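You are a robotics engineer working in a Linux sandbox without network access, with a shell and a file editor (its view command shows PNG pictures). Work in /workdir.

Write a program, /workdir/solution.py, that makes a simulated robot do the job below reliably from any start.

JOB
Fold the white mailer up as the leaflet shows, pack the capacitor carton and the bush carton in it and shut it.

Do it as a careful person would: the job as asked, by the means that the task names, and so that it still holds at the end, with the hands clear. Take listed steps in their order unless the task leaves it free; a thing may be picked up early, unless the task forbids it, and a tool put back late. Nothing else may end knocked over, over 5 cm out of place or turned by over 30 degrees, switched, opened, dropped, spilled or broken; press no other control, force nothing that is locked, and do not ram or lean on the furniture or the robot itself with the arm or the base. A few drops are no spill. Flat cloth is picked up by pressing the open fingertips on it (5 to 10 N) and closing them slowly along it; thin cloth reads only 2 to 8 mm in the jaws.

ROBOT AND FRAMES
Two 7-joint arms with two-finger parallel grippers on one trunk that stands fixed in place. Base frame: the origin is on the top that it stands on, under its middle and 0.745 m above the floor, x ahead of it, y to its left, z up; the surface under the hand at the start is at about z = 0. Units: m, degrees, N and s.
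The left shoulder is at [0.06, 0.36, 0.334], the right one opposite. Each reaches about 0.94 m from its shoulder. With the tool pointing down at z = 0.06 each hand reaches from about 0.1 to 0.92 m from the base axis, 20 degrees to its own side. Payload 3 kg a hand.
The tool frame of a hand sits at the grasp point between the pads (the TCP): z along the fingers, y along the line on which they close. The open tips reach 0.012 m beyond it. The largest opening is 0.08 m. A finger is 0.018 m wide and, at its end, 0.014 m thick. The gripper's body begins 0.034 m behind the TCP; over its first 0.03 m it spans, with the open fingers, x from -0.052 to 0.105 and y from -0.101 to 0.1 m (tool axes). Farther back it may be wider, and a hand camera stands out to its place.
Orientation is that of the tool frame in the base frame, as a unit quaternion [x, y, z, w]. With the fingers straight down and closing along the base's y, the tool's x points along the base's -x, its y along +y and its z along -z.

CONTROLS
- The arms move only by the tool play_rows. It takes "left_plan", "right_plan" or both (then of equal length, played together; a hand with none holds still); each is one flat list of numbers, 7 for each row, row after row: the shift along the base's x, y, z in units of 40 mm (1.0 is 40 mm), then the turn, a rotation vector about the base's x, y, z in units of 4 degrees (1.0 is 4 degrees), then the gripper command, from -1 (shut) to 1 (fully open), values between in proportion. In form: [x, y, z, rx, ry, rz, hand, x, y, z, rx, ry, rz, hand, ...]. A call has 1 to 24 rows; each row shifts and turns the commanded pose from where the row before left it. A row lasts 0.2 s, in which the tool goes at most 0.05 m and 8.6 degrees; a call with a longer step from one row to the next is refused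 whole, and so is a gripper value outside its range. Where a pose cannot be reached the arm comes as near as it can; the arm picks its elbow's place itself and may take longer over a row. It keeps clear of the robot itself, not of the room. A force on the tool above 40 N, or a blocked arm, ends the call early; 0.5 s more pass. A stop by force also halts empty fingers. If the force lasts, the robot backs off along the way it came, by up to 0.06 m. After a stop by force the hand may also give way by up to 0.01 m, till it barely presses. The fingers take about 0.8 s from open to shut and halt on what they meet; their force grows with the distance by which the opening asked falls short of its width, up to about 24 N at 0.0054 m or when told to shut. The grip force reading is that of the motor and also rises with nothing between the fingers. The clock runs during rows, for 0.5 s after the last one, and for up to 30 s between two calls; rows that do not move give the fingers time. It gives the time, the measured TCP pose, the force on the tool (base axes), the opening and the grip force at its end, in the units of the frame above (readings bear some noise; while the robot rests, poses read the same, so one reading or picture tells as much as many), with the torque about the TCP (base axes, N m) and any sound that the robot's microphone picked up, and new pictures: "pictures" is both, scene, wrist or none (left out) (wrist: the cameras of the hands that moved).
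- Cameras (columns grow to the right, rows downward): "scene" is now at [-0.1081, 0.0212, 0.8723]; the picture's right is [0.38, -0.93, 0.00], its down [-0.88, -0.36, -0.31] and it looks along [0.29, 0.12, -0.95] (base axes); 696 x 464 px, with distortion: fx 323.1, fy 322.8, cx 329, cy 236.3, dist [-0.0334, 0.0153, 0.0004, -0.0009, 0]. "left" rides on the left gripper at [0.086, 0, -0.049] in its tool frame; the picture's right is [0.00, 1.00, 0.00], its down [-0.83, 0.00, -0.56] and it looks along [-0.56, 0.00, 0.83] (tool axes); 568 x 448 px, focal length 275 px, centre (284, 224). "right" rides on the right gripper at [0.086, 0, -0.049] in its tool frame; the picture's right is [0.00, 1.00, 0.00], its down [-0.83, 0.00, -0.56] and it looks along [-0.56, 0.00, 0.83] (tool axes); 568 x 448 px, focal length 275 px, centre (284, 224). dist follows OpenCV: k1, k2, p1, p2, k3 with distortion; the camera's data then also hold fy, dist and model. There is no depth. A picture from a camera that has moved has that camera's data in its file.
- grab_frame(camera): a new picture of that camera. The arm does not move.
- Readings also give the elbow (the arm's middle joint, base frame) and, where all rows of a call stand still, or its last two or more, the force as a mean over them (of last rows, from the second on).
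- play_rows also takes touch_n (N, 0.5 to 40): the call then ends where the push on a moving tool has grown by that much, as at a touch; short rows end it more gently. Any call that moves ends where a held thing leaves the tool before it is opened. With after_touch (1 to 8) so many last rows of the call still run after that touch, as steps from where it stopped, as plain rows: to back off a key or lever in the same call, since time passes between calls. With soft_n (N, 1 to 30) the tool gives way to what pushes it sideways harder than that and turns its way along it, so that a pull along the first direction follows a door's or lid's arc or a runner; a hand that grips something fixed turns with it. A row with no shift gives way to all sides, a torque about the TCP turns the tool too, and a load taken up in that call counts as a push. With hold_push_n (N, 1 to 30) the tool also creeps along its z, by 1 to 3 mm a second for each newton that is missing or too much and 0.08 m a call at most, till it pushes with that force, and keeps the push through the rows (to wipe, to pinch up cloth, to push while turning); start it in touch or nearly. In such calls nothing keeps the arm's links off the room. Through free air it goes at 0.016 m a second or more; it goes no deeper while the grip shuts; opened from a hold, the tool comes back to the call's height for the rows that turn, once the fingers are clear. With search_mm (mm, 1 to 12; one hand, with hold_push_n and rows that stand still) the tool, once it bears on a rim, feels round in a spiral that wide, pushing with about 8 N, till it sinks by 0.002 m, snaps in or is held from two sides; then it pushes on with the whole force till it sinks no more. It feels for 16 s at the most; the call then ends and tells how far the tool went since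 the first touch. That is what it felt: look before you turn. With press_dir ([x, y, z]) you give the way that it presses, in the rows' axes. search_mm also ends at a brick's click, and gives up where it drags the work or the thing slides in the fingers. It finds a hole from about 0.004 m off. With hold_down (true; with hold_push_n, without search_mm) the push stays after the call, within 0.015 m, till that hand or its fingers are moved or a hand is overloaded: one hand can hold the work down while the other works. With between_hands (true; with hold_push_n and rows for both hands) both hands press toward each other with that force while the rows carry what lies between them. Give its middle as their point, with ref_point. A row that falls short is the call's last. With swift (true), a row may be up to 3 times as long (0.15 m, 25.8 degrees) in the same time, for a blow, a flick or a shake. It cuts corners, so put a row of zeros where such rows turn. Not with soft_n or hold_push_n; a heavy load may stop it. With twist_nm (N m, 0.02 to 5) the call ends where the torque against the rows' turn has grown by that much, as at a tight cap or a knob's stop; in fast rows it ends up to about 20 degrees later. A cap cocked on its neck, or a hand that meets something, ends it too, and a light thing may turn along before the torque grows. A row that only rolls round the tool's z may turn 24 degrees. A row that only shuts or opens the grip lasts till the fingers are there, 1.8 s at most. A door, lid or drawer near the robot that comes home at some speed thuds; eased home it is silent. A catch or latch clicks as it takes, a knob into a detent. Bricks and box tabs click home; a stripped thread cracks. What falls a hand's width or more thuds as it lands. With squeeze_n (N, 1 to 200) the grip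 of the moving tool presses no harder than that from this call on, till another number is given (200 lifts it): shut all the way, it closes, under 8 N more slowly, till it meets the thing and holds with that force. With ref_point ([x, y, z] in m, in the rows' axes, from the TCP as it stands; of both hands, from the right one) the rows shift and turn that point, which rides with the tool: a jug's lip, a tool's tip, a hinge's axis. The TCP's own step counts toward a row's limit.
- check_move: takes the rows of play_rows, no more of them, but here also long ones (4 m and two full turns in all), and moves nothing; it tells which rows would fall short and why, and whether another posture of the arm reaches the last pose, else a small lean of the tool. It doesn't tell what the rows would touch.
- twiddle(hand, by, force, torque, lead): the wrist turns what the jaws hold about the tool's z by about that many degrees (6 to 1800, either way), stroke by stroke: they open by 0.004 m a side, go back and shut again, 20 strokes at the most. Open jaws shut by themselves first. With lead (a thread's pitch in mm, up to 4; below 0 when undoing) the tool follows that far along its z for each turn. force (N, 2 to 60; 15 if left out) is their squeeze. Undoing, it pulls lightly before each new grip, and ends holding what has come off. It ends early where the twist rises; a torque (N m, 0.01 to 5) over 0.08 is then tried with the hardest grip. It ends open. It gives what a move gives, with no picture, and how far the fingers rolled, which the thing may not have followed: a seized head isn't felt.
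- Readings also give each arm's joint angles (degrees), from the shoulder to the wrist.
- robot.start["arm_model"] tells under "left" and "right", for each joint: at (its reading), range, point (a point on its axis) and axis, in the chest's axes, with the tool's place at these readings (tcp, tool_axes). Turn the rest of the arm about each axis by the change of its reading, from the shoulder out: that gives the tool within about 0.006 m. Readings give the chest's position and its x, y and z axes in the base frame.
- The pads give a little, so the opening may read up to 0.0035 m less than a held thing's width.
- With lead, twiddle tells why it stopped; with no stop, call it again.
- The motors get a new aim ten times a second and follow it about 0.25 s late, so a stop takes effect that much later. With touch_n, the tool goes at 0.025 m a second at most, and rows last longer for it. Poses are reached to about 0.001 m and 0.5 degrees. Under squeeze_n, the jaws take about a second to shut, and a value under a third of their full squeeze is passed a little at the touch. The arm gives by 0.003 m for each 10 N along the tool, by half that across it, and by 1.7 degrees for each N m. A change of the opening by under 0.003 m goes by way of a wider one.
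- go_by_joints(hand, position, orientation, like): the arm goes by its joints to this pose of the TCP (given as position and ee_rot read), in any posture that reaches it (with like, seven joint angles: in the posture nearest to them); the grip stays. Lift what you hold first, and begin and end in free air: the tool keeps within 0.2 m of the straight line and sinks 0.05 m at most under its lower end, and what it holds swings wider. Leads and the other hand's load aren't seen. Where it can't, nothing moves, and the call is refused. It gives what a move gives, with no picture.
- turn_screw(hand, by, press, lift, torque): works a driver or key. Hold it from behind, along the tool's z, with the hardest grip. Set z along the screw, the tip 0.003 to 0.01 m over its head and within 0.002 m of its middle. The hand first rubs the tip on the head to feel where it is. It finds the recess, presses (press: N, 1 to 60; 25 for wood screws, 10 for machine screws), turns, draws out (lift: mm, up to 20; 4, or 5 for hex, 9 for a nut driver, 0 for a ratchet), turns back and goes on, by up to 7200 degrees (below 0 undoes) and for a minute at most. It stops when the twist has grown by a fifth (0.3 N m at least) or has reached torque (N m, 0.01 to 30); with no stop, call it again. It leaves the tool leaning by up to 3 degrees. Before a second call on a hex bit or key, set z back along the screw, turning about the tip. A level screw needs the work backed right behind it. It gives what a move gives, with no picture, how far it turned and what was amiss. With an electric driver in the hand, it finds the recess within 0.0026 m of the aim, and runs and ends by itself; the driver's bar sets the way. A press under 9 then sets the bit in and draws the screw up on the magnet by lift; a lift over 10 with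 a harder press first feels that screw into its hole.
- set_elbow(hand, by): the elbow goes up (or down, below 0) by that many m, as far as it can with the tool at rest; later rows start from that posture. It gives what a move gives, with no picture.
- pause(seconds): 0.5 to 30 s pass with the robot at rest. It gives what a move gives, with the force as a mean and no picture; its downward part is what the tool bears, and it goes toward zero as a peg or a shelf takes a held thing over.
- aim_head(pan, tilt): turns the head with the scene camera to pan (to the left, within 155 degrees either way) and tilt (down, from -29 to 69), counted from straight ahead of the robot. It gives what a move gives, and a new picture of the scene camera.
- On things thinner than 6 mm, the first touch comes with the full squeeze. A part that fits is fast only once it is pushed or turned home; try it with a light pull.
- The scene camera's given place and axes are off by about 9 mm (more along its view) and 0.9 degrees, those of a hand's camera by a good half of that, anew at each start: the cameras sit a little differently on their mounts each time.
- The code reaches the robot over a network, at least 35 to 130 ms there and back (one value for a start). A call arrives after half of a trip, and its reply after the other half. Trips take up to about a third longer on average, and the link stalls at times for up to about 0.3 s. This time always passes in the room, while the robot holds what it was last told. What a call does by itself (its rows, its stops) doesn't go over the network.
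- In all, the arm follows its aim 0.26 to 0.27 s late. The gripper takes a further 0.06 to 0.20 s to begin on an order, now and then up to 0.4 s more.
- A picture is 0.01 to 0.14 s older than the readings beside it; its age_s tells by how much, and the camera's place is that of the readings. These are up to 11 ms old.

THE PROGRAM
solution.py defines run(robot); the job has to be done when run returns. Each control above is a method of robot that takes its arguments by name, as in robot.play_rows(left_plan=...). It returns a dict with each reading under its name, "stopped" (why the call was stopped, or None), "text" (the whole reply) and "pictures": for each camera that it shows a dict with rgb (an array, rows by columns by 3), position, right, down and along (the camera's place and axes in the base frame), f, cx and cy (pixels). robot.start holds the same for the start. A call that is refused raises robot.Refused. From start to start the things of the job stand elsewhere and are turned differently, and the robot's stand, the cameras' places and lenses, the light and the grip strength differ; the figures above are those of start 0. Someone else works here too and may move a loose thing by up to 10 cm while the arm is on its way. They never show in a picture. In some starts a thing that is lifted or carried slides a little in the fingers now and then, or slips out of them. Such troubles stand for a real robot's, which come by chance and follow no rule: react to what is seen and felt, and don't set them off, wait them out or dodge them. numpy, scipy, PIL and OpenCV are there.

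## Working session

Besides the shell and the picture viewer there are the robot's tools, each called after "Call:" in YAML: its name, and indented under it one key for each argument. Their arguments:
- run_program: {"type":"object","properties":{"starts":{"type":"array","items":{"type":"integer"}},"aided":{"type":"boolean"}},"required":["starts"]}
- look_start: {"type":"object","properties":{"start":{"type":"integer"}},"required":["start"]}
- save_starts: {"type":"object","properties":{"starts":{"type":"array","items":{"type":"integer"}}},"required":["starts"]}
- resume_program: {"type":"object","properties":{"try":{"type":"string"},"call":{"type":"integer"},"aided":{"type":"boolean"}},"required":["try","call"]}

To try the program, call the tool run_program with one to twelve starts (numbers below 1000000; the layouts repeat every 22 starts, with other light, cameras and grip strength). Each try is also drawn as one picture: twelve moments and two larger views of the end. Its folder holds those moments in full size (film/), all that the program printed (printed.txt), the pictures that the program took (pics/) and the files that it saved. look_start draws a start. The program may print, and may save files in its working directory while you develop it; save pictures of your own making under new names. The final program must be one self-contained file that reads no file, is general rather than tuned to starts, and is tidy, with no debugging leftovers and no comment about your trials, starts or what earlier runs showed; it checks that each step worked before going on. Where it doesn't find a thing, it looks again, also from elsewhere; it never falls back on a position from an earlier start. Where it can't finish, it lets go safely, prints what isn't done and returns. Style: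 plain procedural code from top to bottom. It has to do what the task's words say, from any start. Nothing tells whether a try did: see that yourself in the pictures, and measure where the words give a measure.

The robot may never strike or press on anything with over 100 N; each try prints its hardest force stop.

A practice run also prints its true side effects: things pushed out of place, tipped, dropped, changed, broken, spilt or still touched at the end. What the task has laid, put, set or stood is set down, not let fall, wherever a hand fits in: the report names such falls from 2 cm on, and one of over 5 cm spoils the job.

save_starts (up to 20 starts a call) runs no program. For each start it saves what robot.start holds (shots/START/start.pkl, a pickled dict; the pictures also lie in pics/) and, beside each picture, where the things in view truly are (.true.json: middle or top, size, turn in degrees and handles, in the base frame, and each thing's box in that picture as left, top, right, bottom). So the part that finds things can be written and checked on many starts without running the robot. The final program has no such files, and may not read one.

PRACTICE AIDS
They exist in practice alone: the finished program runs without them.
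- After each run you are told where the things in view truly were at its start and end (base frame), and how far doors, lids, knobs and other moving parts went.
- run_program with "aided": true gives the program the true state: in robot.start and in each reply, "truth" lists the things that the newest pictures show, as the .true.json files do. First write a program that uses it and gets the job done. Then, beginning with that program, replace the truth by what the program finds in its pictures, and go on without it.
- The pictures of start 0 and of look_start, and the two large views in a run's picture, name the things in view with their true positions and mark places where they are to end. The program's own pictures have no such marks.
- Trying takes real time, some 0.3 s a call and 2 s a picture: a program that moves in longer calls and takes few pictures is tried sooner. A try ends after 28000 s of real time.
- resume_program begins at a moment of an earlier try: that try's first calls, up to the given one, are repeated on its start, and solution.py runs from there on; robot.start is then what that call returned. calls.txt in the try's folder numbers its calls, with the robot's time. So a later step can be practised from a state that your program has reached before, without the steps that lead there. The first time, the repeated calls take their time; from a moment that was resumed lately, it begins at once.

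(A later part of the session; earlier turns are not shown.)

```bash
cd /workdir && sed -n 355,560p src/c_steps.py
```

```text
       pad(-27, 108, 27, 25, 14, 12, 60), pad(-21, 88, 27, 5, 12, 12, 36), step=10, rest=1)
    show(hand, 'back ear 1')  #D
    go(hand, pad(-17, 100, 27, 5, 12, 10, 36), pad(-14, 116, 32, 5, 12, 8, 36),
       pad(-14, 125, 64, 5, 12, 4, 36), pad(-22, 152, 64, 8, 16, 0, 6), step=15)
    # ... and the back of the inner finger pushes it on toward the back wall.
    glide(hand, back(-26, 134, 28, 8, 16, 0, 6), swing=10)
    go(hand, back(-24, 116, 28, 8, 16, 0, 12), back(-14, 100, 28, 8, 16, 0, 40),
       back(-12, 84, 28, 8, 16, 0, 70), back(-14, 66, 28, 8, 20, 0, 80),
       back(-22, 55, 28, 8, 20, 0, 80), back(-32, 49, 28, 8, 22, 0, 80), step=8, rest=1)
    show(hand, 'back ear 2')  #D
    go(hand, back(-22, 60, 28, 8, 20, 0, 80), back(-16, 76, 28, 8, 16, 0, 70),
       back(-14, 100, 28, 8, 14, 0, 50), back(-5, 120, 70, 8, 8, 0, 30), step=15)
    glide(hand, at(15, 120, 150, 20, gap=30, side=side))
    ears = [('front ear', side), ('back ear', side)]
    look(hand, expected=dict.fromkeys(ears, 80))
    check(min(now.fold[ear] for ear in ears) > 65, 'an ear does not stay in')


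def look_at_side(side, expected=None):
    look(HAND[side], at(15, 120, 150, 20, gap=80, side=side), expected)


def raise_side(side):
    """Curl the inner wall up by its edge, grip it, and pull the outer wall up with it."""
    def on_edge(angle, off):
        radius = 65.5 + off
        return at(27, 147.5 + radius * cosd(angle), radius * sind(angle), 90, 11, angle / 12,
                  side=side, by=(-9, FINGER, 0))

    def behind(y, z, gap=80):
        return at(27, y, z, 0, 1, 2, gap, side, finger=-1)

    def gripped(angle, lean, gap=0):
        return at(27, 91 - angle / 30 + 59.5 * cosd(angle) + 48 * sind(lean),
                  1.5 + 59.5 * sind(angle) + 47 * cosd(lean), 0, 0, lean, gap, side)

    hand = HAND[side]
    hold(side, SIDE_STATION[side] + np.array([2, -16, -4]) * (side > 0))
    look_at_side(side)
    if now.fold['top', side] + now.fold['inner', side] < 22:
        glide(hand, on_edge(70, 60), raised(on_edge(0, 4), 70))
        lift_by_edge(hand, on_edge)
    glide(hand, behind(205, 85), behind(219, 55), swing=-30)
    go(hand, behind(219, 16), step=10)
    go(hand, behind(204, 20), behind(188, 30, 66), behind(172, 42, 50), behind(161, 50, 38),
       *[behind(155, 51, gap) for gap in (30, 20, 10, 0)], step=6)
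    show(hand, 'curl')  #D
    clamp(hand)
    go(hand, *[gripped(angle, max(6 - .6 * angle, -14)) for angle in range(6, 61, 6)],
       gripped(70, -12), gripped(86, -8), rest=10, holding=True)
    show(hand, 'pulled')  #D
    go(hand, gripped(70, -6), gripped(60, 0), gripped(48, 4))
    set_gap(hand, 30)
    go(hand, changed(now.aim[hand], z=130))
    look_at_side(side, {('outer', side): 43, ('inner', side): 30})
    check(now.fold['outer', side] > 25, 'the side wall does not stay up')


def astride(side, y, z, gap=36, lean=0, x=-2, heading=0):
    """The pose with the back of the inner finger here and the other finger farther out."""
    return at(x, y, z, heading, max(0, lean - 4) / 2, lean, gap, side, finger=1, by=(0, FINGER, 0))


def press(hand, start, end):
    """Bear on a wall's top with the palm, which drags it inward on the way between two poses."""
    go(hand, changed(now.aim[hand], z=start[2]), start, rest=4)
    z = 13
    for share in (.6, .8, 1):
        go(hand, changed(start + share * (end - start), z=z), step=1.5, rest=3)
        show(hand, f'press {z:.1f} {opening(hand):.1f}')  #D
        z += max(-3, .3 * (force(hand)[2] - 26))


def finished_side(side):
    return {('outer', side): 90, ('top', side): 87, ('inner', side): 93,
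            ('front ear', side): 89, ('back ear', side): 89}


def latch(side):
    """Fold the inner wall down over the ears and press it home till its tabs click."""
    hand, push = HAND[side], partial(astride, side)
    go(hand, push(42, 44, 38), push(41, 26), step=6, touch_n=20)
    show(hand, 'astride')  #D
    now.clicks = 0
    go(hand, *[push(77 - gap, 22, gap) for gap in (31, 26, 21, 16, 12, 8)], rest=3)
    # The wall's top is flattened while the tabs are still clear of the floor. They meet the
    # slots when the wall is pinched flat, but so lightly that it can still slide.
    for gap, y in ((9, 67), (10, 67.5), (8, 67.5), (9.5, 65.5), (11, 67.5), (6.5, 68.5)):
        with suppress(Trouble):
            press(hand, push(59, 22, 26), push(53, 22, 26))
        with suppress(Trouble):
            press(hand, push(y, 22, gap, lean=1), push(y, 22, gap, lean=-2))
        if now.clicks:
            return now.fold.update(finished_side(side))
    raise Trouble('the tabs did not click')


def roll_side(side):
    """Push the outer wall upright and roll the inner wall in."""
    hand, holder, push = HAND[side], HAND[-side], partial(astride, side)
    hold(side, SIDE_STATION[side])
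    look_at_side(side)
    # The limper the inner crease, the farther out the wall stays till the outer finger fetches it.
    limp = np.interp(now.fold['top', side] + now.fold['inner', side], [28, 58], [0, 1])
    stiff_way = np.array([(120, 92, 20, -3, 12, -10), (85, 102, 20, -2, 2, -7),
                          (62, 94, 20, -2, -2, -7), (50, 77, 48, 2, -2, 0), (45, 65, 58, 8, -2, 0)])
    limp_way = np.array([(125, 86, 20, -3, 12, -10), (104, 86, 20, 0, 3, 0),
                         (88, 82, 30, 4, -2, 0), (76, 74, 50, 10, -2, 0), (64, 67, 60, 16, -2, 0)])
    glide(hand, push(175, 130, 4, -6, 30, -21), push(175, 78, 4, -6, 30, -21))
    now.fold['inner', side] = 85
    go(hand, push(150, 80, 8, -5, 23, -17),
       *[push(*row) for row in stiff_way + limp * (limp_way - stiff_way)], step=8, roughly=True)
    show(hand, 'over')  #D
    go(hand, push(45, 62, 40, lean=6), push(44, 55, 35), step=5, touch_n=20)
    show(hand, 'rolled')  #D
    propped = now.fold['back'] < 80 and ('inner', -side) not in now.latched
    if propped:     # the foot of the robot's post stands the back wall upright, ear and all
        go(holder, changed(now.aim[holder], lean_y=0))
        carry([175, -25, 0], holder, hand)
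        settle(hand)
        carry([108, -18, 0], holder, hand)
        show(hand, 'propped')  #D
    try:
        latch(side)
    finally:
        go(hand, changed(now.aim[hand], z=max(20, now.aim[hand][2]), gap=36), rest=3)
        go(hand, changed(now.aim[hand], z=60), push(53, 80, lean=-2, heading=-7), roughly=True)
        if propped:
            carry([175, -25, 0], holder, hand)
            carry([230, -45, 0], holder, hand)
    glide(hand, at(15, 105, 150, 20, gap=36, side=side))


def close_side(side):
    """Roll a side wall in, unless its tabs have already clicked, and see that it stays."""
    if now.fold['top', side] < 60:
        roll_side(side)
    look(HAND[side], expected={('outer', side): 90, 'back': 83})
    if now.fold['outer', side] < 75:
        now.fold.update({('outer', side): 47, ('top', side): 0, ('inner', side): 95})
        raise Trouble('the tabs did not catch')
    now.fold.update(finished_side(side))
    now.latched.update(finished_side(side))


# ---------------------------------------------------------------- cartons

PACK_STATION = [240, -55, -50]
SPOTS = {1: [(187, 187), (112, 195), (170, 250), (235, 175)],
         -1: [(290, -610), (220, -670), (345, -555)]}


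def carton_grip(place, heading, lean, gap, above=0):
    """The pose that holds a carton lying at this place, or stands back from it by so much."""
    way = np.array([cosd(heading), sind(heading)])
    return np.r_[place[:2] + above * sind(lean) * way, 8 + above, heading, lean * way, gap]


def drawn_away(pose):
    """A pose that is farther out of the corner between the robot's post and its left arm."""
    return np.r_[pose[:2] + 2 * pose[4:6] + [max(0, 90 - pose[0] - 2 * pose[4]), 0], pose[2:]]


def approach(place, gap=80):
    """Take the right hand to where it looks at this place and can work its way down from."""
    if place[1] > 0:
        if now.aim['left'][0] < 400:
            glide('left', [430, 260, 330, 90, 0, 0, 80])
        if now.aim['right'][1] < 100:
            glide('right', [350, 110, 230, -50, 0, 0, gap])
        glide('right', [max(place[0] + 25, 200), place[1] - 35, 150, -50, 0, 0, gap])
    else:
        way = place[:2] - SHOULDER['right']
        spot = SHOULDER['right'] + way * max(1, 325 / np.linalg.norm(way))
        if now.aim['right'][1] > 100:
            glide('right', [350, 110, 230, -50, 0, 0, gap])
        if now.aim['right'][1] > -330 > spot[1]:
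            glide('right', ASIDE)
        glide('right', [*spot, 150, bearing(way) - 90, 0, 0, gap])


def carton_grips(name):
    """Ways to take a carton, as (heading, lean, width), with the plainest first."""
    carton, grips = now.cartons[name], []
    others = [other for key, other in now.cartons.items() if key != name]
    for quarter in range(4):
        heading = now.aim['right'][3] + wrap(carton.place[2] + 90 * quarter - now.aim['right'][3])
        width = carton.size[1 - quarter % 2]
        fingers = [carton.place[:2] + way * (width / 2 + 18) * spin(heading)[:2, 1]
                   for way in (1, -1)]
        blocked = any(np.all(np.abs((finger - other.place[:2]) @ spin(other.place[2])[:2, :2])
                             < np.array(other.size[:2]) / 2 + 12)
                      for finger in fingers for other in others)
        cost = 100 * blocked + 8 * (quarter % 2) + abs(heading - now.aim['right'][3]) / 30
        grips += [(cost + abs(lean) + 3 * abs(skew), heading + skew, lean, width)
                  for lean in (0, 12, -15, 22, 30, -30) for skew in (0, -9, 9)]
    return [grip[1:] for grip in sorted(grips)]


def choose_grip(name):
    """Look at a carton from close by and find a grip on it that the right arm can reach."""
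    find_carton(name)
    for heading, lean, width in carton_grips(name):
        grip = partial(carton_grip, now.cartons[name].place, heading, lean, min(80, width + 24))
        if reachable('right', grip(60), grip(-4), grip(24), drawn_away(grip(24))):
            return heading, lean, width
```

```bash
cd /workdir && cat src/b_model.py src/b_vision.py
```

```text
# ---------------------------------------------------------------- the mailer's shape

def make_panels():
    """Each panel of the flat blank: what it hangs on, its hinge, and its corners (x, y)."""
    def panel(parent, hinge, axis, corners, side=1):
        return SimpleNamespace(parent=parent, hinge=np.array([hinge[0], side * hinge[1], 1.5]),
                               axis=np.array([side * axis[0], axis[1], 0]),
                               corners=np.array(corners, float) * [1, side])

    def both(half):
        return half + [(x, -y) for x, y in half[::-1]]

    def across(half):
        return half + [(-x, y) for x, y in half[::-1]]

    panels = {
        'floor': panel(None, (0, 0), (0, 0), both([(52.5, 88), (-52.5, 88)])),
        'front': panel('floor', (52.5, 0), (0, -1),
                       both([(52.5, 85), (111, 85), (111, 11), (102, 6)])),
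        'back': panel('floor', (-52.5, 0), (0, 1), both([(-52.5, 85), (-111.5, 85)])),
        'lid': panel('back', (-111.5, 0), (0, 1), both([(-111.5, 77), (-212.5, 77)])),
        'tuck': panel('lid', (-212.5, 0), (0, 1),
                      both([(-212.5, 72), (-241, 72), (-252, 70), (-261, 62), (-263.5, 50)])),
    }
    ear = [(55.5, 85), (55.5, 129), (59, 132.5), (93, 132.5), (107.5, 108), (109, 85)]
    wing = [(-113.5, 77), (-117.5, 90), (-129, 105), (-141, 115), (-156, 125.5), (-187, 125.5),
            (-204, 77)]
    for side in (1, -1):
        flap = partial(panel, axis=(1, 0), side=side)
        panels['front ear', side] = flap('front', (0, 85), corners=ear)
        panels['back ear', side] = flap('back', (0, 85), corners=[(-x, y) for x, y in ear])
        panels['wing', side] = flap('lid', (0, 77), corners=wing)
        panels['outer', side] = flap('floor', (0, 88), corners=across([(53.6, 88), (53.6, 147.5)]))
        panels['top', side] = flap(('outer', side), (0, 147.5),
                                   corners=across([(50, 147.5), (50, 154)]))
        panels['inner', side] = flap(('top', side), (0, 154), corners=across(
            [(49.5, 154), (47, 209.5), (36.5, 209.5), (36.5, 212.5), (18.5, 212.5), (18.5, 209.5)]))
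    return panels


PANELS = make_panels()
def make_outline():
    """Points along the panels' edges, each with one farther along and one inside the panel."""
    slots = [[(x - 10.7, y - 2), (x + 10.7, y - 2), (x + 10.7, y + 2), (x - 10.7, y + 2)]
             for x in (-27.5, 27.5) for y in (-81, 81)]
    loops = [(i, panel.corners, 1) for i, panel in enumerate(PANELS.values())]
    rows = []
    for number, corners, inward in loops + [(0, np.array(slot), -1) for slot in slots]:
        inward *= np.sign(cv2.contourArea(np.float32(corners), True))
        for start, end in zip(corners, np.roll(corners, -1, 0)):
            length = np.linalg.norm(end - start)
            count = round(length / 7)
            inside = spin(90)[:2, :2] @ (end - start) * inward * 4.5 / length
            for share in (np.arange(count) + .5) / count:
                point = start + share * (end - start)
                hinges = [i for i, panel in enumerate(PANELS.values())
                          if i and number in (i, NAMES.index(panel.parent))
                          and abs((point - panel.hinge[:2]) @ panel.axis[1::-1]) < .1
                          and all(cv2.pointPolygonTest(np.float32(part.corners), point, True) > -.1
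                                  for part in (panel, PANELS[panel.parent]))]
                trio = [point, point + (end - start) / count, point + inside]
                rows.append((np.c_[trio, [1.5] * 3, [1] * 3], number, max(hinges, default=0)))
    points, panel, hinge = map(np.array, zip(*rows))
    return SimpleNamespace(points=points, panel=panel, hinge=hinge)


def carried_by(name):
    """The numbers of a panel and of all that hang on it."""
    return [NAMES.index(name)] + [number for child, panel in PANELS.items()
                                  if panel.parent == name for number in carried_by(child)]


NAMES = list(PANELS)
OUTLINE = make_outline()
SLABS = np.array([[[*panel.corners.min(0) + 1, .7], [*panel.corners.max(0) - 1, 2.3]]
                  for panel in PANELS.values()])


def rigid(turns, shifts):
    matrices = np.tile(np.eye(4), (len(turns), 1, 1))
    matrices[:, :3, :3], matrices[:, :3, 3] = rotation(turns), shifts
    return matrices


def panel_frames(folds):
    """For each set of fold angles, what takes each panel of the flat blank to its place."""
    frames = {None: np.eye(4)}
    for angles, (name, panel) in zip(folds.T, PANELS.items()):
        turn = rigid(angles[:, None] * panel.axis, panel.hinge)
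        turn[:, :3, 3] -= turn[:, :3, :3] @ panel.hinge
        frames[name] = frames[panel.parent] @ turn
    return np.stack([frames[name] for name in NAMES], 1)


# ---------------------------------------------------------------- pictures

MOUNT_DOUBTS = np.array([5, 5, 10, .7, .7, .7])     # a camera's shift and turn, in its own axes
POST = [[[-46, -46, 0], [46, 46, 40]], [[-28, -28, 0], [28, 28, 700]]]


def hand_blocks(hand, own):
    """Boxes round the parts of a hand, in its tool frame."""
    half = opening(hand) / 2
    blocks = [[[-33, -104, -100], [33, 104, -33]], [[-55, -45, -90], [-30, 45, -42]],
              [[-46, -46, -300], [46, 46, -95]]]
    for way in (1, -1):
        blocks += [[[-11, way * (half - 1), -8], [10, way * (half + 15), 13]],
                   [[-12, way * (half - 1), -36], [11, way * (half + 27), -14]]]
    return blocks if own else blocks + [[[30, -32, -105], [118, 32, -36]]]


def colour_gains(camera, rgb):
    """What takes out a camera's colour cast, judged by the robot's white arms or grey fingers."""
    scene = camera == 'scene'
    pixels = cv2.blur(rgb, (5, 5))[0 if scene else -8:].reshape(-1, 3) + 1.
    pixels = pixels[pixels.max(1) <= max(245, np.percentile(pixels.max(1), 20))]
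    white = np.median(pixels[pixels[:, 2] >= np.percentile(pixels[:, 2], 92 if scene else 50)], 0)
    return np.float32(([1.02, 1, .95] if scene else [1.05, 1, .89]) / white * white[1])


def take_view(camera):
    """Take a picture and tell pale card from wood in it."""
    reply = now.robot.grab_frame(camera=camera)
    debug_view(reply, camera)  #D
    picture = reply['pictures'][camera]
    pose = np.eye(4)
    pose[:3] = np.transpose([picture[key] for key in ('right', 'down', 'along', 'position')])
    pose[:3, 3] *= 1000
    rgb = cv2.GaussianBlur(picture['rgb'].astype(np.float32), (0, 0), .7)
    rgb = np.clip(rgb * now.gains[camera], 4 * rgb - 765, 255) + 1      # glare stays white
    red, blue = rgb[..., 0], rgb[..., 2]
    ratios = (blue / red)[red > 60]
    wood, white = [np.median(np.r_[ratios[abs(ratios - usual) < .16], usual]) for usual in (.55, .96)]
    pale = (blue / red - wood) / (white - wood)
    tone = np.maximum(pale * red / np.median(np.r_[red[abs(pale) < .2], 150]), -.05)
    blocks, tools = list(POST), [np.eye(4)] * len(POST)
    for hand in SIDE:
        parts = hand_blocks(hand, hand == camera)
        turn = Rotation.from_quat(now.reading[hand + '_ee_rot']).as_rotvec(degrees=True)
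        blocks += parts
        tools += [*rigid([turn] * len(parts), np.multiply(now.reading[hand + '_position'], 1000))]
    return SimpleNamespace(
        camera=camera, pose=pose, rgb=rgb, pale=pale, tone=np.float32(tone), slopes={},
        blocks=np.array(blocks), tools=np.array(tools), dist=picture.get('dist'),
        focal=np.array([picture['f'], picture.get('fy', picture['f'])]),
        centre=np.array([picture['cx'], picture['cy']]) - .5)


def to_camera(view, places, mounts=None):
    """What takes the frames of things at these places (x, y, turn) to the camera's frame."""
    mounts = now.mounts[view.camera][None] if mounts is None else mounts
    return (np.linalg.inv(view.pose @ rigid(mounts[:, 3:], mounts[:, :3]))
            @ rigid(places * [0, 0, 1], places * [1, 1, 0]))


def project(view, matrices, points):
    """The pixels of points (with a fourth coordinate of 1), for each of these matrices."""
    local = points.reshape(len(points), -1, 4) @ matrices[:, :3].transpose(0, 2, 1)
    flat = local[..., :2] / np.maximum(local[..., 2:], .01)
    if view.dist is not None:
        square = np.minimum((flat ** 2).sum(-1, keepdims=True), 2)
        flat *= 1 + square * (view.dist[0] + square * view.dist[1])
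    return (flat * view.focal + view.centre).reshape(len(local), *points.shape[1:-1], 2)


def sample(image, pixels):
    """An image's values at the nearest pixels, and 0 outside it."""
    columns, rows = np.moveaxis(np.rint(pixels).astype(int), -1, 0)
    padded = np.pad(image, [(1, 1), (1, 1), (0, 0)][:image.ndim])
    return padded[np.clip(rows + 1, 0, len(image) + 1), np.clip(columns + 1, 0, image.shape[1] + 1)]


def in_picture(view, pixels):
    return np.all((pixels > 4) & (pixels < np.subtract(view.tone.shape[::-1], 5)), axis=-1)


def first_hit(points, frames, blocks):
    """How far along the ray to each point (1: at the point) a block comes, in the camera's frame."""
    turns = np.float32(frames[..., :3, :3]).swapaxes(-1, -2)
    rays = turns @ np.float32(points[:, None, :, :3]).swapaxes(-1, -2) + 1e-9
    eye = -turns @ frames[..., :3, 3:]
    low, high = [np.float32(corner[..., None] - eye) / rays for corner in blocks.swapaxes(0, 1)]
    enter, leave = np.minimum(low, high).max(2), np.maximum(low, high).min(2)
    return np.where((enter < leave) & (leave > 0), enter, np.inf).min(1)


def slopes(view, blur):
    """How the picture's tone steps at each pixel, compared with the tone there."""
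    if blur not in view.slopes:
        tone = cv2.GaussianBlur(view.tone, (0, 0), blur)
        view.slopes[blur] = (np.dstack(np.gradient(tone)[::-1]) * np.float32(2 * np.hypot(blur, 1.2))
                             / (tone[..., None] + .2))
    return view.slopes[blur]


# ---------------------------------------------------------------- seeing the mailer

def visible_edges(view, box, folds, chosen=slice(None)):
    """The outline on the faces turned to the camera, flat and folded, and which of it stands out.

    An edge stands out where no card lies behind it, or where its dark cut face shows.
    """
    frames, matrix = panel_frames(folds), to_camera(view, box[None])[0]
    panel, hinge = OUTLINE.panel[chosen], OUTLINE.hinge[chosen]
    inside = (np.linalg.inv(matrix @ frames)[..., 2, 3] > 1.5)[:, panel]
    flat = OUTLINE.points[chosen] + np.where(inside, 1.5, -1.5)[..., None, None] * [0, 0, 1, 0]
    folded = flat @ frames[:, panel].swapaxes(-1, -2)
    points, outward = folded[:, :, 0] @ matrix.T, (folded[:, :, 0] - folded[:, :, 2]) @ matrix.T
    bare = np.isinf(first_hit(points + .7 * outward, matrix @ frames, SLABS))
    cut_shows = (points * outward).sum(-1) < -np.linalg.norm(points, axis=-1)
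    robot = to_camera(view, np.zeros((1, 3))) @ view.tools
    return flat, folded, (np.where(hinge, bare & ~inside & (folds[:, hinge] > 50), bare | cut_shows)
                          & (first_hit(points, matrix @ frames, SLABS) > 1)
                          & (first_hit(points, robot[None], view.blocks) > 1))


def edge_normals(pixels):
    """The outward normals of the outline's pieces in the picture, and their lengths."""
    normals = (pixels[..., 1, ::-1] - pixels[..., 0, ::-1]) * [1, -1]
    lengths = np.linalg.norm(normals, axis=-1, keepdims=True) + 1e-9
    depths = ((pixels[..., 0, :] - pixels[..., 2, :]) * normals).sum(-1, keepdims=True) / lengths
    return normals / lengths * np.sign(depths), np.minimum(lengths[..., 0], 8), abs(depths[..., 0])


def agreement(view, pixels, blur):
    """How well each piece of the outline lies on an edge of card (-1 to 1), and its length."""
    normals, lengths, depths = edge_normals(pixels)
    offsets = np.array([-1.5, 0, 1.5] if blur < 1 else [0])[:, None, None, None]
    steps = -(sample(slopes(view, blur), pixels[..., 0, :] + offsets * normals) * normals).sum(-1)
    wood = np.clip(1 - 3 * sample(view.pale, pixels[..., 2, :] - blur * normals), 0, 1)
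    return (np.clip(steps.max(0), -.2, 1) - .8 * wood * np.clip(depths + blur - 1.2, 0, 1),
            lengths * in_picture(view, pixels[..., 0, :]))


def grid(*axes):
    return np.stack(np.meshgrid(*axes), -1).reshape(-1, len(axes))


def fold_angles():
    return np.array([now.fold[name] for name in NAMES], float)


def best_places(view, places, folds, spacing, blur):
    """Narrow a grid of places down to a few at which the outline agrees best with the picture."""
    unobstructed = SimpleNamespace(**{**vars(view), 'blocks': 0 * view.blocks})
    _, folded, shown = visible_edges(unobstructed, now.box, folds[None])
    points = folded[shown][None, ::1 + shown.sum() // 110]
    steps = grid(*[[-1, 0, 1]] * 3) * spacing * [1, 1, .5]
    keep = 1 + len(places) // 200
    for steps, blur in ((np.zeros((1, 3)), blur), (steps / 3, blur / 2), (steps / 7, blur / 3)):
        places, scores = (places[:, None] + steps).reshape(-1, 3), []
        for part in np.array_split(places, len(places) // 1500 + 1):
            values, lengths = agreement(view, project(view, to_camera(view, part), points), blur)
            scores += [*(values * (lengths > 0)).sum(1)]
        ranked, places = places[np.argsort(scores)[::-1]], places[:0]
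        while len(ranked) and len(places) < keep:
            places = np.r_[places, ranked[:1]]
            ranked = ranked[np.abs(ranked - ranked[0]).max(1) > 1.1 * spacing]
    return list(places[:5])


def best_folds(view, box, folds, doubts):
    """Try the folds one by one; the less one is doubted, the more it takes to change it."""
    known, folds = fold_angles(), folds.copy()
    for number in np.flatnonzero(doubts > 3):
        chosen = np.isin(OUTLINE.panel, carried_by(NAMES[number]))
        step = 1.5 if chosen.sum() > 100 else 3
        angles = known[number] + step * np.arange(-3 * doubts[number] // step, 3 * doubts[number] // step + 1)
        angles = angles[(angles > -step) & (angles < 125)]
        tries = np.tile(folds, (len(angles), 1))
        tries[:, number] = angles
        _, folded, shown = visible_edges(view, box, tries, chosen)
        values, lengths = agreement(view, project(view, to_camera(view, box[None]), folded), .5)
        scores = ((values - .35) * lengths * shown).sum(1)
        folds = tries[np.argmax(scores - 5 * abs(angles - known[number]) / doubts[number])]
    return folds


def edge_offsets(view, pixels, reach):
    """How far outward from each piece of the outline the picture has an edge, and how clearly."""
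    normals, lengths, _ = edge_normals(pixels)
    offsets = np.arange(-reach - .5, reach + .6, .25)
    lines = np.float32(pixels[:, :1] + offsets[:, None] * normals[:, None])
    tones = cv2.remap(view.tone, lines, None, cv2.INTER_CUBIC)
    drops, offsets = tones[:, :-4] - tones[:, 4:], offsets[2:-2]
    best = np.argmax(drops * np.exp(-(offsets / reach) ** 2 / 8), axis=1)
    pick = np.arange(len(best)), best
    clarity = np.clip(3.5 * drops[pick] / (tones[:, 2:-2][pick] + .2) - .4, 0, 1)
    return offsets[best], normals, (clarity * (abs(offsets[best]) < reach) * lengths / 30
                                    * in_picture(view, pixels[:, 0]))


def refine(views, state, known, doubts, reaches):
    """Fit place, folds and camera mount (one vector) to the edges, minding what is known."""
    for reach in reaches:
        tries = state + np.vstack([np.zeros(len(state)), .01 * np.eye(len(state))])
        frames = panel_frames(tries[:, 3:-6]).swapaxes(-1, -2)
        rows, misses = [np.diag(1 / doubts)], [(known - state) / doubts]
        for view in views:
            flat, _, shown = visible_edges(view, state[:3], state[None, 3:-6])
            if not shown.any():
                continue
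            pixels = project(view, to_camera(view, tries[:, :3], tries[:, -6:]),
                             flat[shown] @ frames[:, OUTLINE.panel[shown[0]]])
            offsets, normals, weights = edge_offsets(view, pixels[0], reach)
            weights = np.sqrt(weights / (1 + (3 * offsets / reach) ** 2))
            rows.append(((pixels[1:, :, 0] - pixels[0, :, 0]) * normals).sum(-1).T * 100 * weights[:, None])
            misses.append(offsets * weights)
        state = state + np.linalg.lstsq(np.vstack(rows), np.hstack(misses), rcond=None)[0]
    return state


def match(view, state):
    """How well the picture bears out the outline: as evidence in pixels, and as a share."""
    _, folded, shown = visible_edges(view, state[:3], state[None, 3:-6])
    pixels = project(view, to_camera(view, state[None, :3], state[None, -6:]), folded)
    values, lengths = [part[shown] for part in agreement(view, pixels, .5)]
    return (values - .35) @ lengths, values @ lengths / (lengths.sum() + 60)


def fit_mailer(view, place, doubts, spread):
    """The mailer's place and folds, sought from this place; `spread` is how far off it may be."""
    folds, mount = fold_angles(), now.mounts[view.camera]
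    known = np.r_[now.box, folds, mount]
    spreads = np.r_[spread, spread, spread / 2, np.minimum(doubts, 10),
                    MOUNT_DOUBTS * (1e-3 if view.camera in now.calibrated else 1)]
    state = np.r_[place, best_folds(view, place, folds, doubts), mount]
    state = refine([view], state, known, spreads, (6, 4, 3))
    state[3:-6] = best_folds(view, state[:3], state[3:-6], doubts)
    state = refine([view], state, known, spreads, (3, 2, 2))
    evidence, share = match(view, state)
    return SimpleNamespace(state=state, evidence=evidence, share=share)


def fold_doubts(worked_on):
    """How far each fold may be from what is known of it."""
    def doubt(name, parent):
        if name in now.latched or name == 'floor' or 'top' in name:
            return 1
        if name in worked_on or now.retrying:
            return 28
        return 5 if max(now.fold[name], now.fold[parent]) > 4 else .5

    return np.array([doubt(name, panel.parent) for name, panel in PANELS.items()])


def locate(camera, worked_on=()):
    """Bring the mailer's place and folds up to date from a new picture, if that shows it."""
    view, doubts, folds = take_view(camera), fold_doubts(worked_on), fold_angles()
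    near, far = np.arange(-18, 19, 6), np.arange(-132, 133, 12)
    best = fit_mailer(view, now.box, doubts, 2 if now.holder else 6)
    places = best_places(view, now.box + grid(near, near, near / 2), folds, 6, 3)
    if best.share < .6:
        places += best_places(view, now.box + grid(far, far, far[4:-4] / 2), folds, 12, 6)
    for place in places:
        other = fit_mailer(view, place, doubts, 30)
        if other.evidence > best.evidence + 25:
            best = other
    debug_fit(view, best, worked_on)  #D
    if best.share > .42:
        now.box, now.fold = best.state[:3], dict(zip(NAMES, best.state[3:-6]))
    return best.share > .42


def look(hand, pose=None, expected=None, still=False):
    """Look at the mailer with a hand; `expected` are the folds that the last step should give."""
    pose = np.array(WATCH[hand] if pose is None else pose, float)
    if np.abs(pose - now.aim[hand]).max() > 1:
        glide(hand, pose)
    before, expected = now.box, expected or {}
    now.fold.update(expected)
    check(any(locate(camera, expected) for camera in (hand, HAND[-SIDE[hand]], 'scene')),
          'the mailer is not to be seen')
    check(not still or np.linalg.norm((now.box - before)[:2]) < 15, 'the mailer has been moved')


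def spot_blank(camera):
    """Find the flat blank anywhere on the table, if this camera shows it."""
    view = take_view(camera)
    places = grid(np.arange(-60, 660, 20), np.arange(-660, 660, 20), np.arange(-90, 270, 10))
    middles = project(view, to_camera(view, places), np.array([[[0, 0, 3, 1]]]))[:, 0]
    now.box = places.mean(0)
    places = np.r_[places[:1], places[sample(view.pale, middles) > .4]]
    best = max((fit_mailer(view, place, np.full(len(NAMES), .1), 3000)
                for place in best_places(view, places, fold_angles(), 20, 6)),
               key=lambda fit: fit.evidence)
    debug_fit(view, best, ())  #D
    now.box = best.state[:3]
    return best.share > .42


def find_mailer():
    for lookout in (PARK['left'], [370, -60, 300, 80, 0, 0, 80]):
        glide('left', lookout)
        if spot_blank('scene') or spot_blank('left'):
            return glide('left', PARK['left'])
        now.robot.aim_head(pan=-20, tilt=69)
    raise Trouble('the blank is not to be seen')


def calibrate(hand):
    """Find out how a hand's camera sits on its mount, from three pictures of the flat blank."""
    if hand == 'right':
        glide('left', PARK['left'])
        glide('right', ASIDE)
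    views = []
    for x, y, heading in [*now.box[:2], 0] + np.array([(100, 0, 90), (100, 0, 0), (80, 120, 20)]):
        glide(hand, [x, y, 170, SIDE[hand] * heading, 0, 0, 80])
        views.append(take_view(hand))
    look(hand, now.aim[hand])
    fit_mount(views, 20)
    if hand == 'right':
        glide('right', ASIDE)
        fit_mount([take_view('scene')], .5)


def fit_mount(views, spread):
    camera = views[0].camera
    known = np.r_[now.box, np.zeros(len(NAMES) + 6)]
    doubts = np.r_[spread, spread, spread / 4, [.1] * len(NAMES), MOUNT_DOUBTS]
    state = refine(views, known, known, doubts, (14, 10, 6, 4, 3, 2, 2, 2))
    print('   mount', camera, state[-6:], [round(match(view, state)[1], 2) for view in views])  #D
    check(all(match(view, state)[1] > .45 for view in views), 'the pictures do not agree')
    now.box, now.mounts[camera] = state[:3], state[-6:]
    now.calibrated.add(camera)


# ---------------------------------------------------------------- seeing the cartons

def carton_probes(size, margin):
    """Points on and round a carton: place, the way that they face, and the part that they test."""
    half, up = np.array(size) / 2, np.array([0, 0, 1])
    probes = [((x, y, 2), up, int(-.9 < y < -.15 and size[2] == min(size))) for x, y in grid(
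        np.linspace(-.93, .93, 8), [-.96, -.8, -.5, -.25, -.03, .15, .75, .92])]
    for normal in np.array([(1, 0, 0), (0, 1, 0), (-1, 0, 0), (0, -1, 0)]):
        for i, share in enumerate(np.linspace(-.9, .9, 9)):
            foot = normal + share * np.cross(up, normal)
            beside = foot + normal / half * (margin + 2.5 * (i % 3))
            probes += [(foot + (.3 + .6 * (i % 3)) * up, normal - .2 * up, 2),
                       (beside, normal, 3), (beside + 2 * up, -normal, 3)]
    points, normals, parts = map(np.array, zip(*probes))
    return np.c_[points * half, np.ones(len(points))], normals, parts


def carton_evidence(view, name):
    """How much each pixel speaks for the carton's top, its label, its sides and what is round it."""
    red, green, blue = np.moveaxis(view.rgb + 6, -1, 0)
    if name == 'bush carton':
        colour = np.clip((green / np.maximum(red, blue) - 1.07) * 10, 0, 1)
    else:
        limit = np.interp(red, [215, 255], [.54, .85])       # bright light washes yellow out
        colour = np.clip((limit - blue / green) * 12, 0, 1) * (green > .68 * red) * (green < red)
    glare = np.clip((green - 225) / 20, 0, 1)
    return np.dstack([np.maximum(colour, .7 * glare), .6 * np.clip(1.5 * view.pale, 0, 1) * (1 - colour),
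                      .4 * colour, -2 * np.maximum(colour, .15 * glare)]) / 2


def fit_carton(view, evidence, size):
    """The score and the place of the best match for a carton that lies with this size."""
    points, normals, parts = carton_probes(size, 1.7 * view.pose[2, 3] / view.focal[0])
    rows, columns = np.nonzero(evidence[..., 2] > .1)
    eye = np.linalg.inv(to_camera(view, np.zeros((1, 3)))[0])
    rays = np.c_[(np.c_[columns, rows] - view.centre) / view.focal, np.ones(len(rows))] @ eye[:3, :3].T
    rays = rays[rays[:, 2] < -.6 * np.linalg.norm(rays, axis=1)]
    spots = eye[:2, 3] + rays[:, :2] * (size[2] - 5 - eye[2, 3]) / rays[:, 2:]
    spots = spots[(np.linalg.norm(spots - SHOULDER['right'], axis=1) < 720) & (spots[:, 0] < 490)]
    places = np.unique(np.c_[np.round(spots / 20) * 20, np.zeros(len(spots))], axis=0)
    score, near = 0, np.arange(-2, 3)
    for steps, keep in ((grid([-5, 5], [-5, 5], np.arange(0, 360, 30)), 20),
                        (grid(3 * near, 3 * near, 6 * near), 30),
                        (grid(near, near, 2 * near), 1)):
        if not len(places):
            return 0, None
        places = (places[:, None] + steps).reshape(-1, 3)
        matrices = to_camera(view, places)
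        facing = np.linalg.inv(matrices)[:, :3, 3] @ normals.T > (points[:, :3] * normals).sum(1)
        pixels = project(view, matrices, points[None])
        scores = sum((sample(evidence[..., part], pixels[:, parts == part]) * facing[:, parts == part]).sum(1)
                     / (facing[:, parts == part].sum(1) + .1) for part in range(4))
        score, places = scores.max(), places[np.argsort(scores)[-keep:]]
    return score, places[0]


def spot_carton(name, *cameras):
    """Bring a carton's place up to date from the new picture that shows it best, if any does."""
    views = [take_view(camera) for camera in cameras]
    length, width, height = CARTONS[name]
    sizes = [(length, width, height), (length, height, width), (width, height, length)]
    for size in sizes if now.retrying else sizes[:1]:
        score, place = max((fit_carton(view, carton_evidence(view, name), size) for view in views),
                           key=lambda fit: fit[0])
        debug_carton(name, views[0], size, score, place)  #D
        if score > .56:
            now.cartons[name] = SimpleNamespace(place=place, size=size)
            return True
        views = views[:1]   # without its label, a carton is only told from close by
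    return False


def search_carton(name):
    """Look for a carton with all cameras, and then with the right hand from other places."""
    for lookout in (None, (290, -560), (120, -700), (340, -300), (150, 200)):
        if lookout:
            approach(np.array(lookout))
            glide('right', raised(now.aim['right'], 120))
        if spot_carton(name, 'right', 'scene', 'left'):
            return
    raise Trouble(f'the {name} is not to be seen')


def find_carton(name):
    """Look at a carton from close by."""
    for _ in range(TRIES):
        place = now.cartons[name].place
        approach(place)
        if not spot_carton(name, 'right'):
            search_carton(name)
        elif np.linalg.norm((now.cartons[name].place - place)[:2]) < 50:
            return
    raise Trouble(f'the {name} cannot be seen from close by')
```

```bash
cd /workdir && cat ed.py mk.py lv.sh; cat src/d_truth.py; cat /tmp/k.py | head -120; ls /tmp/*.py
```

```text
def sub(f,a,b,n=1):
    f=f'/workdir/src/{f}.py'; s=open(f).read(); assert a in s,a; assert n==0 or s.count(a)==1,('many',a); open(f,'w').write(s.replace(a,b))
def put(f,name,text):
    import ast
    f=f'/workdir/src/{f}.py'; s=open(f).read(); L=s.split('\n'); n=[n for n in ast.parse(s).body if getattr(n,'name',0)==name][0]
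    L[n.lineno-1:n.end_lineno+(0 if text else 2)]=text.strip('\n').split('\n') if text else []; open(f,'w').write('\n'.join(L))
#!/usr/bin/env python3
"""mk.py truth|debug|final [stop=N] [limit=N] [from=RUN:STEP]"""
import sys,re,glob,pickle
mode=sys.argv[1]; o=dict(a.split('=') for a in sys.argv[2:]); R=lambda n:open(f'/workdir/src/{n}.py').read()
s=R('a_motion')+R('b_model')+R('d_truth' if mode=='truth' else 'b_vision')+R('c_steps')
if mode=='final': s=''.join(l for l in s.splitlines(True) if not l.rstrip().endswith('#D'))
else:
    s+=R('e_debug')+f"D.stop={o.get('stop',99)}; D.limit={o.get('limit',1)}; D.save={o.get('save',1)}\n"
    if 'from' in o:
        r,n=o['from'].split(':'); d=glob.glob(f'/workdir/runs/{r}*')[0]; b=open(f'{d}/s{int(n):02d}.pkl','rb').read(); t=pickle.loads(b)[1]
        s+=f"D.first={n}; D.state={b!r}\n"
        print(d,[l.strip() for l in open(d+'/calls.txt') if re.match(r'\d+ [\d.]+ s',l) and abs(float(l.split()[1])-t)<.7])
    if 'extra' in o: s+=open(o['extra']).read()
open(o.get('out','/workdir/solution.py'),'w').write(s)
#!/bin/bash
# lv.sh RUN_START first last [width]
awk -v a=$2 -v b=$3 '/^[0-9]+ [a-z]/{n=$1} n>=a&&n<=b' runs/$1/log.txt | sed -e 's/ J [-0-9,]* *$//' -e 's/\[ */[/g; s/  */ /g; s/\. / /g; s/\.\]/]/g; s/ t0$//' | cut -c1-${4:-130}


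def colour_gains(*a): return 1
def snap(camera, tag=''):
    r = now.robot.grab_frame(camera=camera); take_truth(r); save_view(r, camera, tag); return r
def from_truth():
    b = true_box(); b[2] = now.box[2] + wrap(b[2] - now.box[2]); now.box = b
    for k, v in true_folds().items(): now.fold[k] = v
def look(hand, pose=None, expected=None, still=False):
    pose = np.array(WATCH[hand] if pose is None else pose, float)
    if np.abs(pose - now.aim[hand]).max() > 1: glide(hand, pose)
    now.fold.update(expected or {})
    before = now.box.copy(); snap(hand, expected); from_truth()
    check(not still or np.linalg.norm(now.box[:2] - before[:2]) < 15, 'the mailer has been moved')
def find_mailer(): snap('scene'); from_truth()
def calibrate(hand):
    side = SIDE[hand]
    if hand == 'right': glide('left', PARK['left']); glide('right', ASIDE)
    for x, y, heading in ((100, 0, 90), (100, 0, 0), (80, 120, 20)):
        look(hand, [*(now.box[:2] + [x, y]), 170, side * heading, 0, 0, 80])
    if hand == 'right': glide('right', ASIDE)
def spot_carton(name, camera):
    snap(camera, name); t = D.T.get(name)
    if not t: return False
    now.cartons[name] = SimpleNamespace(place=np.array([t['centre'][0]*1000, t['centre'][1]*1000, t['yaw']]), size=CARTONS[name]); return True
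def search_carton(name):
    for c in ('scene', 'left', 'right'):
        if spot_carton(name, c) and name == 'bush carton': return
def find_carton(name):
    approach(now.cartons[name].place); spot_carton(name, 'right')
exec(open('/tmp/lrun.py').read())
import kin,linecache
def setup(box=(192,-112,0)):
    global r,check,from_truth,spot_carton
    r=start(box); check=lambda *a:0; from_truth=lambda:0; spot_carton=lambda *a:True; now.box=np.array(box,float)
    now.cartons={'capacitor carton':SimpleNamespace(place=np.array([330,-560,-40.]),size=(62,40,18)),'bush carton':SimpleNamespace(place=np.array([290,-610,20.]),size=(55,36,17))}
    park(); glide('right',ALOFT); W.clear()
SRC=open('/tmp/prog.py').read().split('\n'); L0=[i for i,l in enumerate(SRC) if 'PANELS = make' in l][0]; LC=[i for i,l in enumerate(SRC) if 'holding and letting go' in l][0]-2; W={}
def gaps(s):
    f=sys._getframe()
    while f and not(f.f_code.co_filename=='<string>' and f.f_lineno>L0 and f.f_code.co_name not in('look','press_down')): f=f.f_back
    if not f: return
    w=W.setdefault((f.f_code.co_name,f.f_lineno),{})
    G={t:[s.m.geom(f'{t}.{k}').id for k in ('body','block','cam','wrist','bulge','fin+','fin-')] for t in 'LR'}
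    d,a,b=min((sim.mujoco.mj_geomDistance(s.m,s.d,a,b,.04,None) or 1,a,b) for a in G['L'] for b in G['R']); o={'gap:'+s.m.geom(a).name[2:5]+'/'+s.m.geom(b).name[2:5]:d*1000}
    for h in SIDE:
        t=h[0].upper(); o.update({t+k:v for k,v in sim.clear(h,s.j[h]).items()}); o[t+'j3']=-abs(s.j[h][2]); o[t+'dev']=-s.dev.get(h,0); o[t+'j4']=(174-s.j[h][3])*10; o[t+'table']=sim.spheres(h,s.j[h])[28:-17,2].min()+10
    for k,v in o.items():
        if v<min(w.get(k,99),LIM.get(k[1:],15)): w[k]=v
    w['J']={h:np.round(s.j[h]).astype(int).tolist() for h in SIDE}
LIM={'j3':-91,'dev':-14,'pole':16,'leaf':0,'post':2,'shirt':-1,'j4':3,'ap:bod/blo':8,'ap:blo/bod':6,'ap:bod/bod':8,'ap:bod/wri':8,'ap:wri/bod':8}
Sim.gaps=gaps; show=lambda *a:0
def report():
    seen=set()
    for (n,l),w in W.items():
        t=' '.join(f'{k}={v:.0f}' for k,v in w.items() if k!='J')
        if t and t not in seen: print('  ',n,l-LC,SRC[l-1].strip()[:38],'|',t,w['J']['right' if 'Rj' in t or 'Rdev' in t else 'left'][:6])
        seen.add(t)
    W.clear()
def worst():
    o={}
    for w in W.values():
        for k,v in w.items():
            if k!='J': o[k]=min(o.get(k,99),round(v))
    W.clear(); return o
def variant(fn,*pairs):
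    src=re.search(r'def %s\(.*?\n\n\n'%fn,open('/tmp/prog.py').read(),re.S); n=open('/tmp/prog.py').read()[:src.start()].count('\n'); src=src.group(0)
    for a,b in pairs: assert a in src,a; src=src.replace(a,b)
    exec('\n'*n+src,globals())
if len(sys.argv)>2:
    setup()
    for n,(t,f,*a) in list(enumerate(STEPS))[2:int(sys.argv[2])]:
        f(*a)
        if n>=int(sys.argv[1]): print(n,t); report()
        W.clear()
/tmp/aa.py
/tmp/c.py
/tmp/c1.py
/tmp/c2.py
/tmp/e1.py
/tmp/e2.py
/tmp/e3.py
/tmp/e3b.py
/tmp/e4.py
/tmp/e5.py
/tmp/e6.py
/tmp/e7.py
/tmp/e8.py
/tmp/e9.py
/tmp/f.py
/tmp/g.py
/tmp/k.py
/tmp/k2.py
/tmp/k9.py
/tmp/loc.py
/tmp/lrun.py
/tmp/m.py
/tmp/o1.py
/tmp/p.py
/tmp/pk.py
/tmp/prog.py
/tmp/q.py
/tmp/r1.py
/tmp/s1.py
/tmp/sh.py
/tmp/t.py
/tmp/t2.py
/tmp/tail.py
/tmp/u.py
/tmp/v.py
/tmp/w1.py
/tmp/w2.py
/tmp/w2p.py
/tmp/w3.py
/tmp/x.py
```

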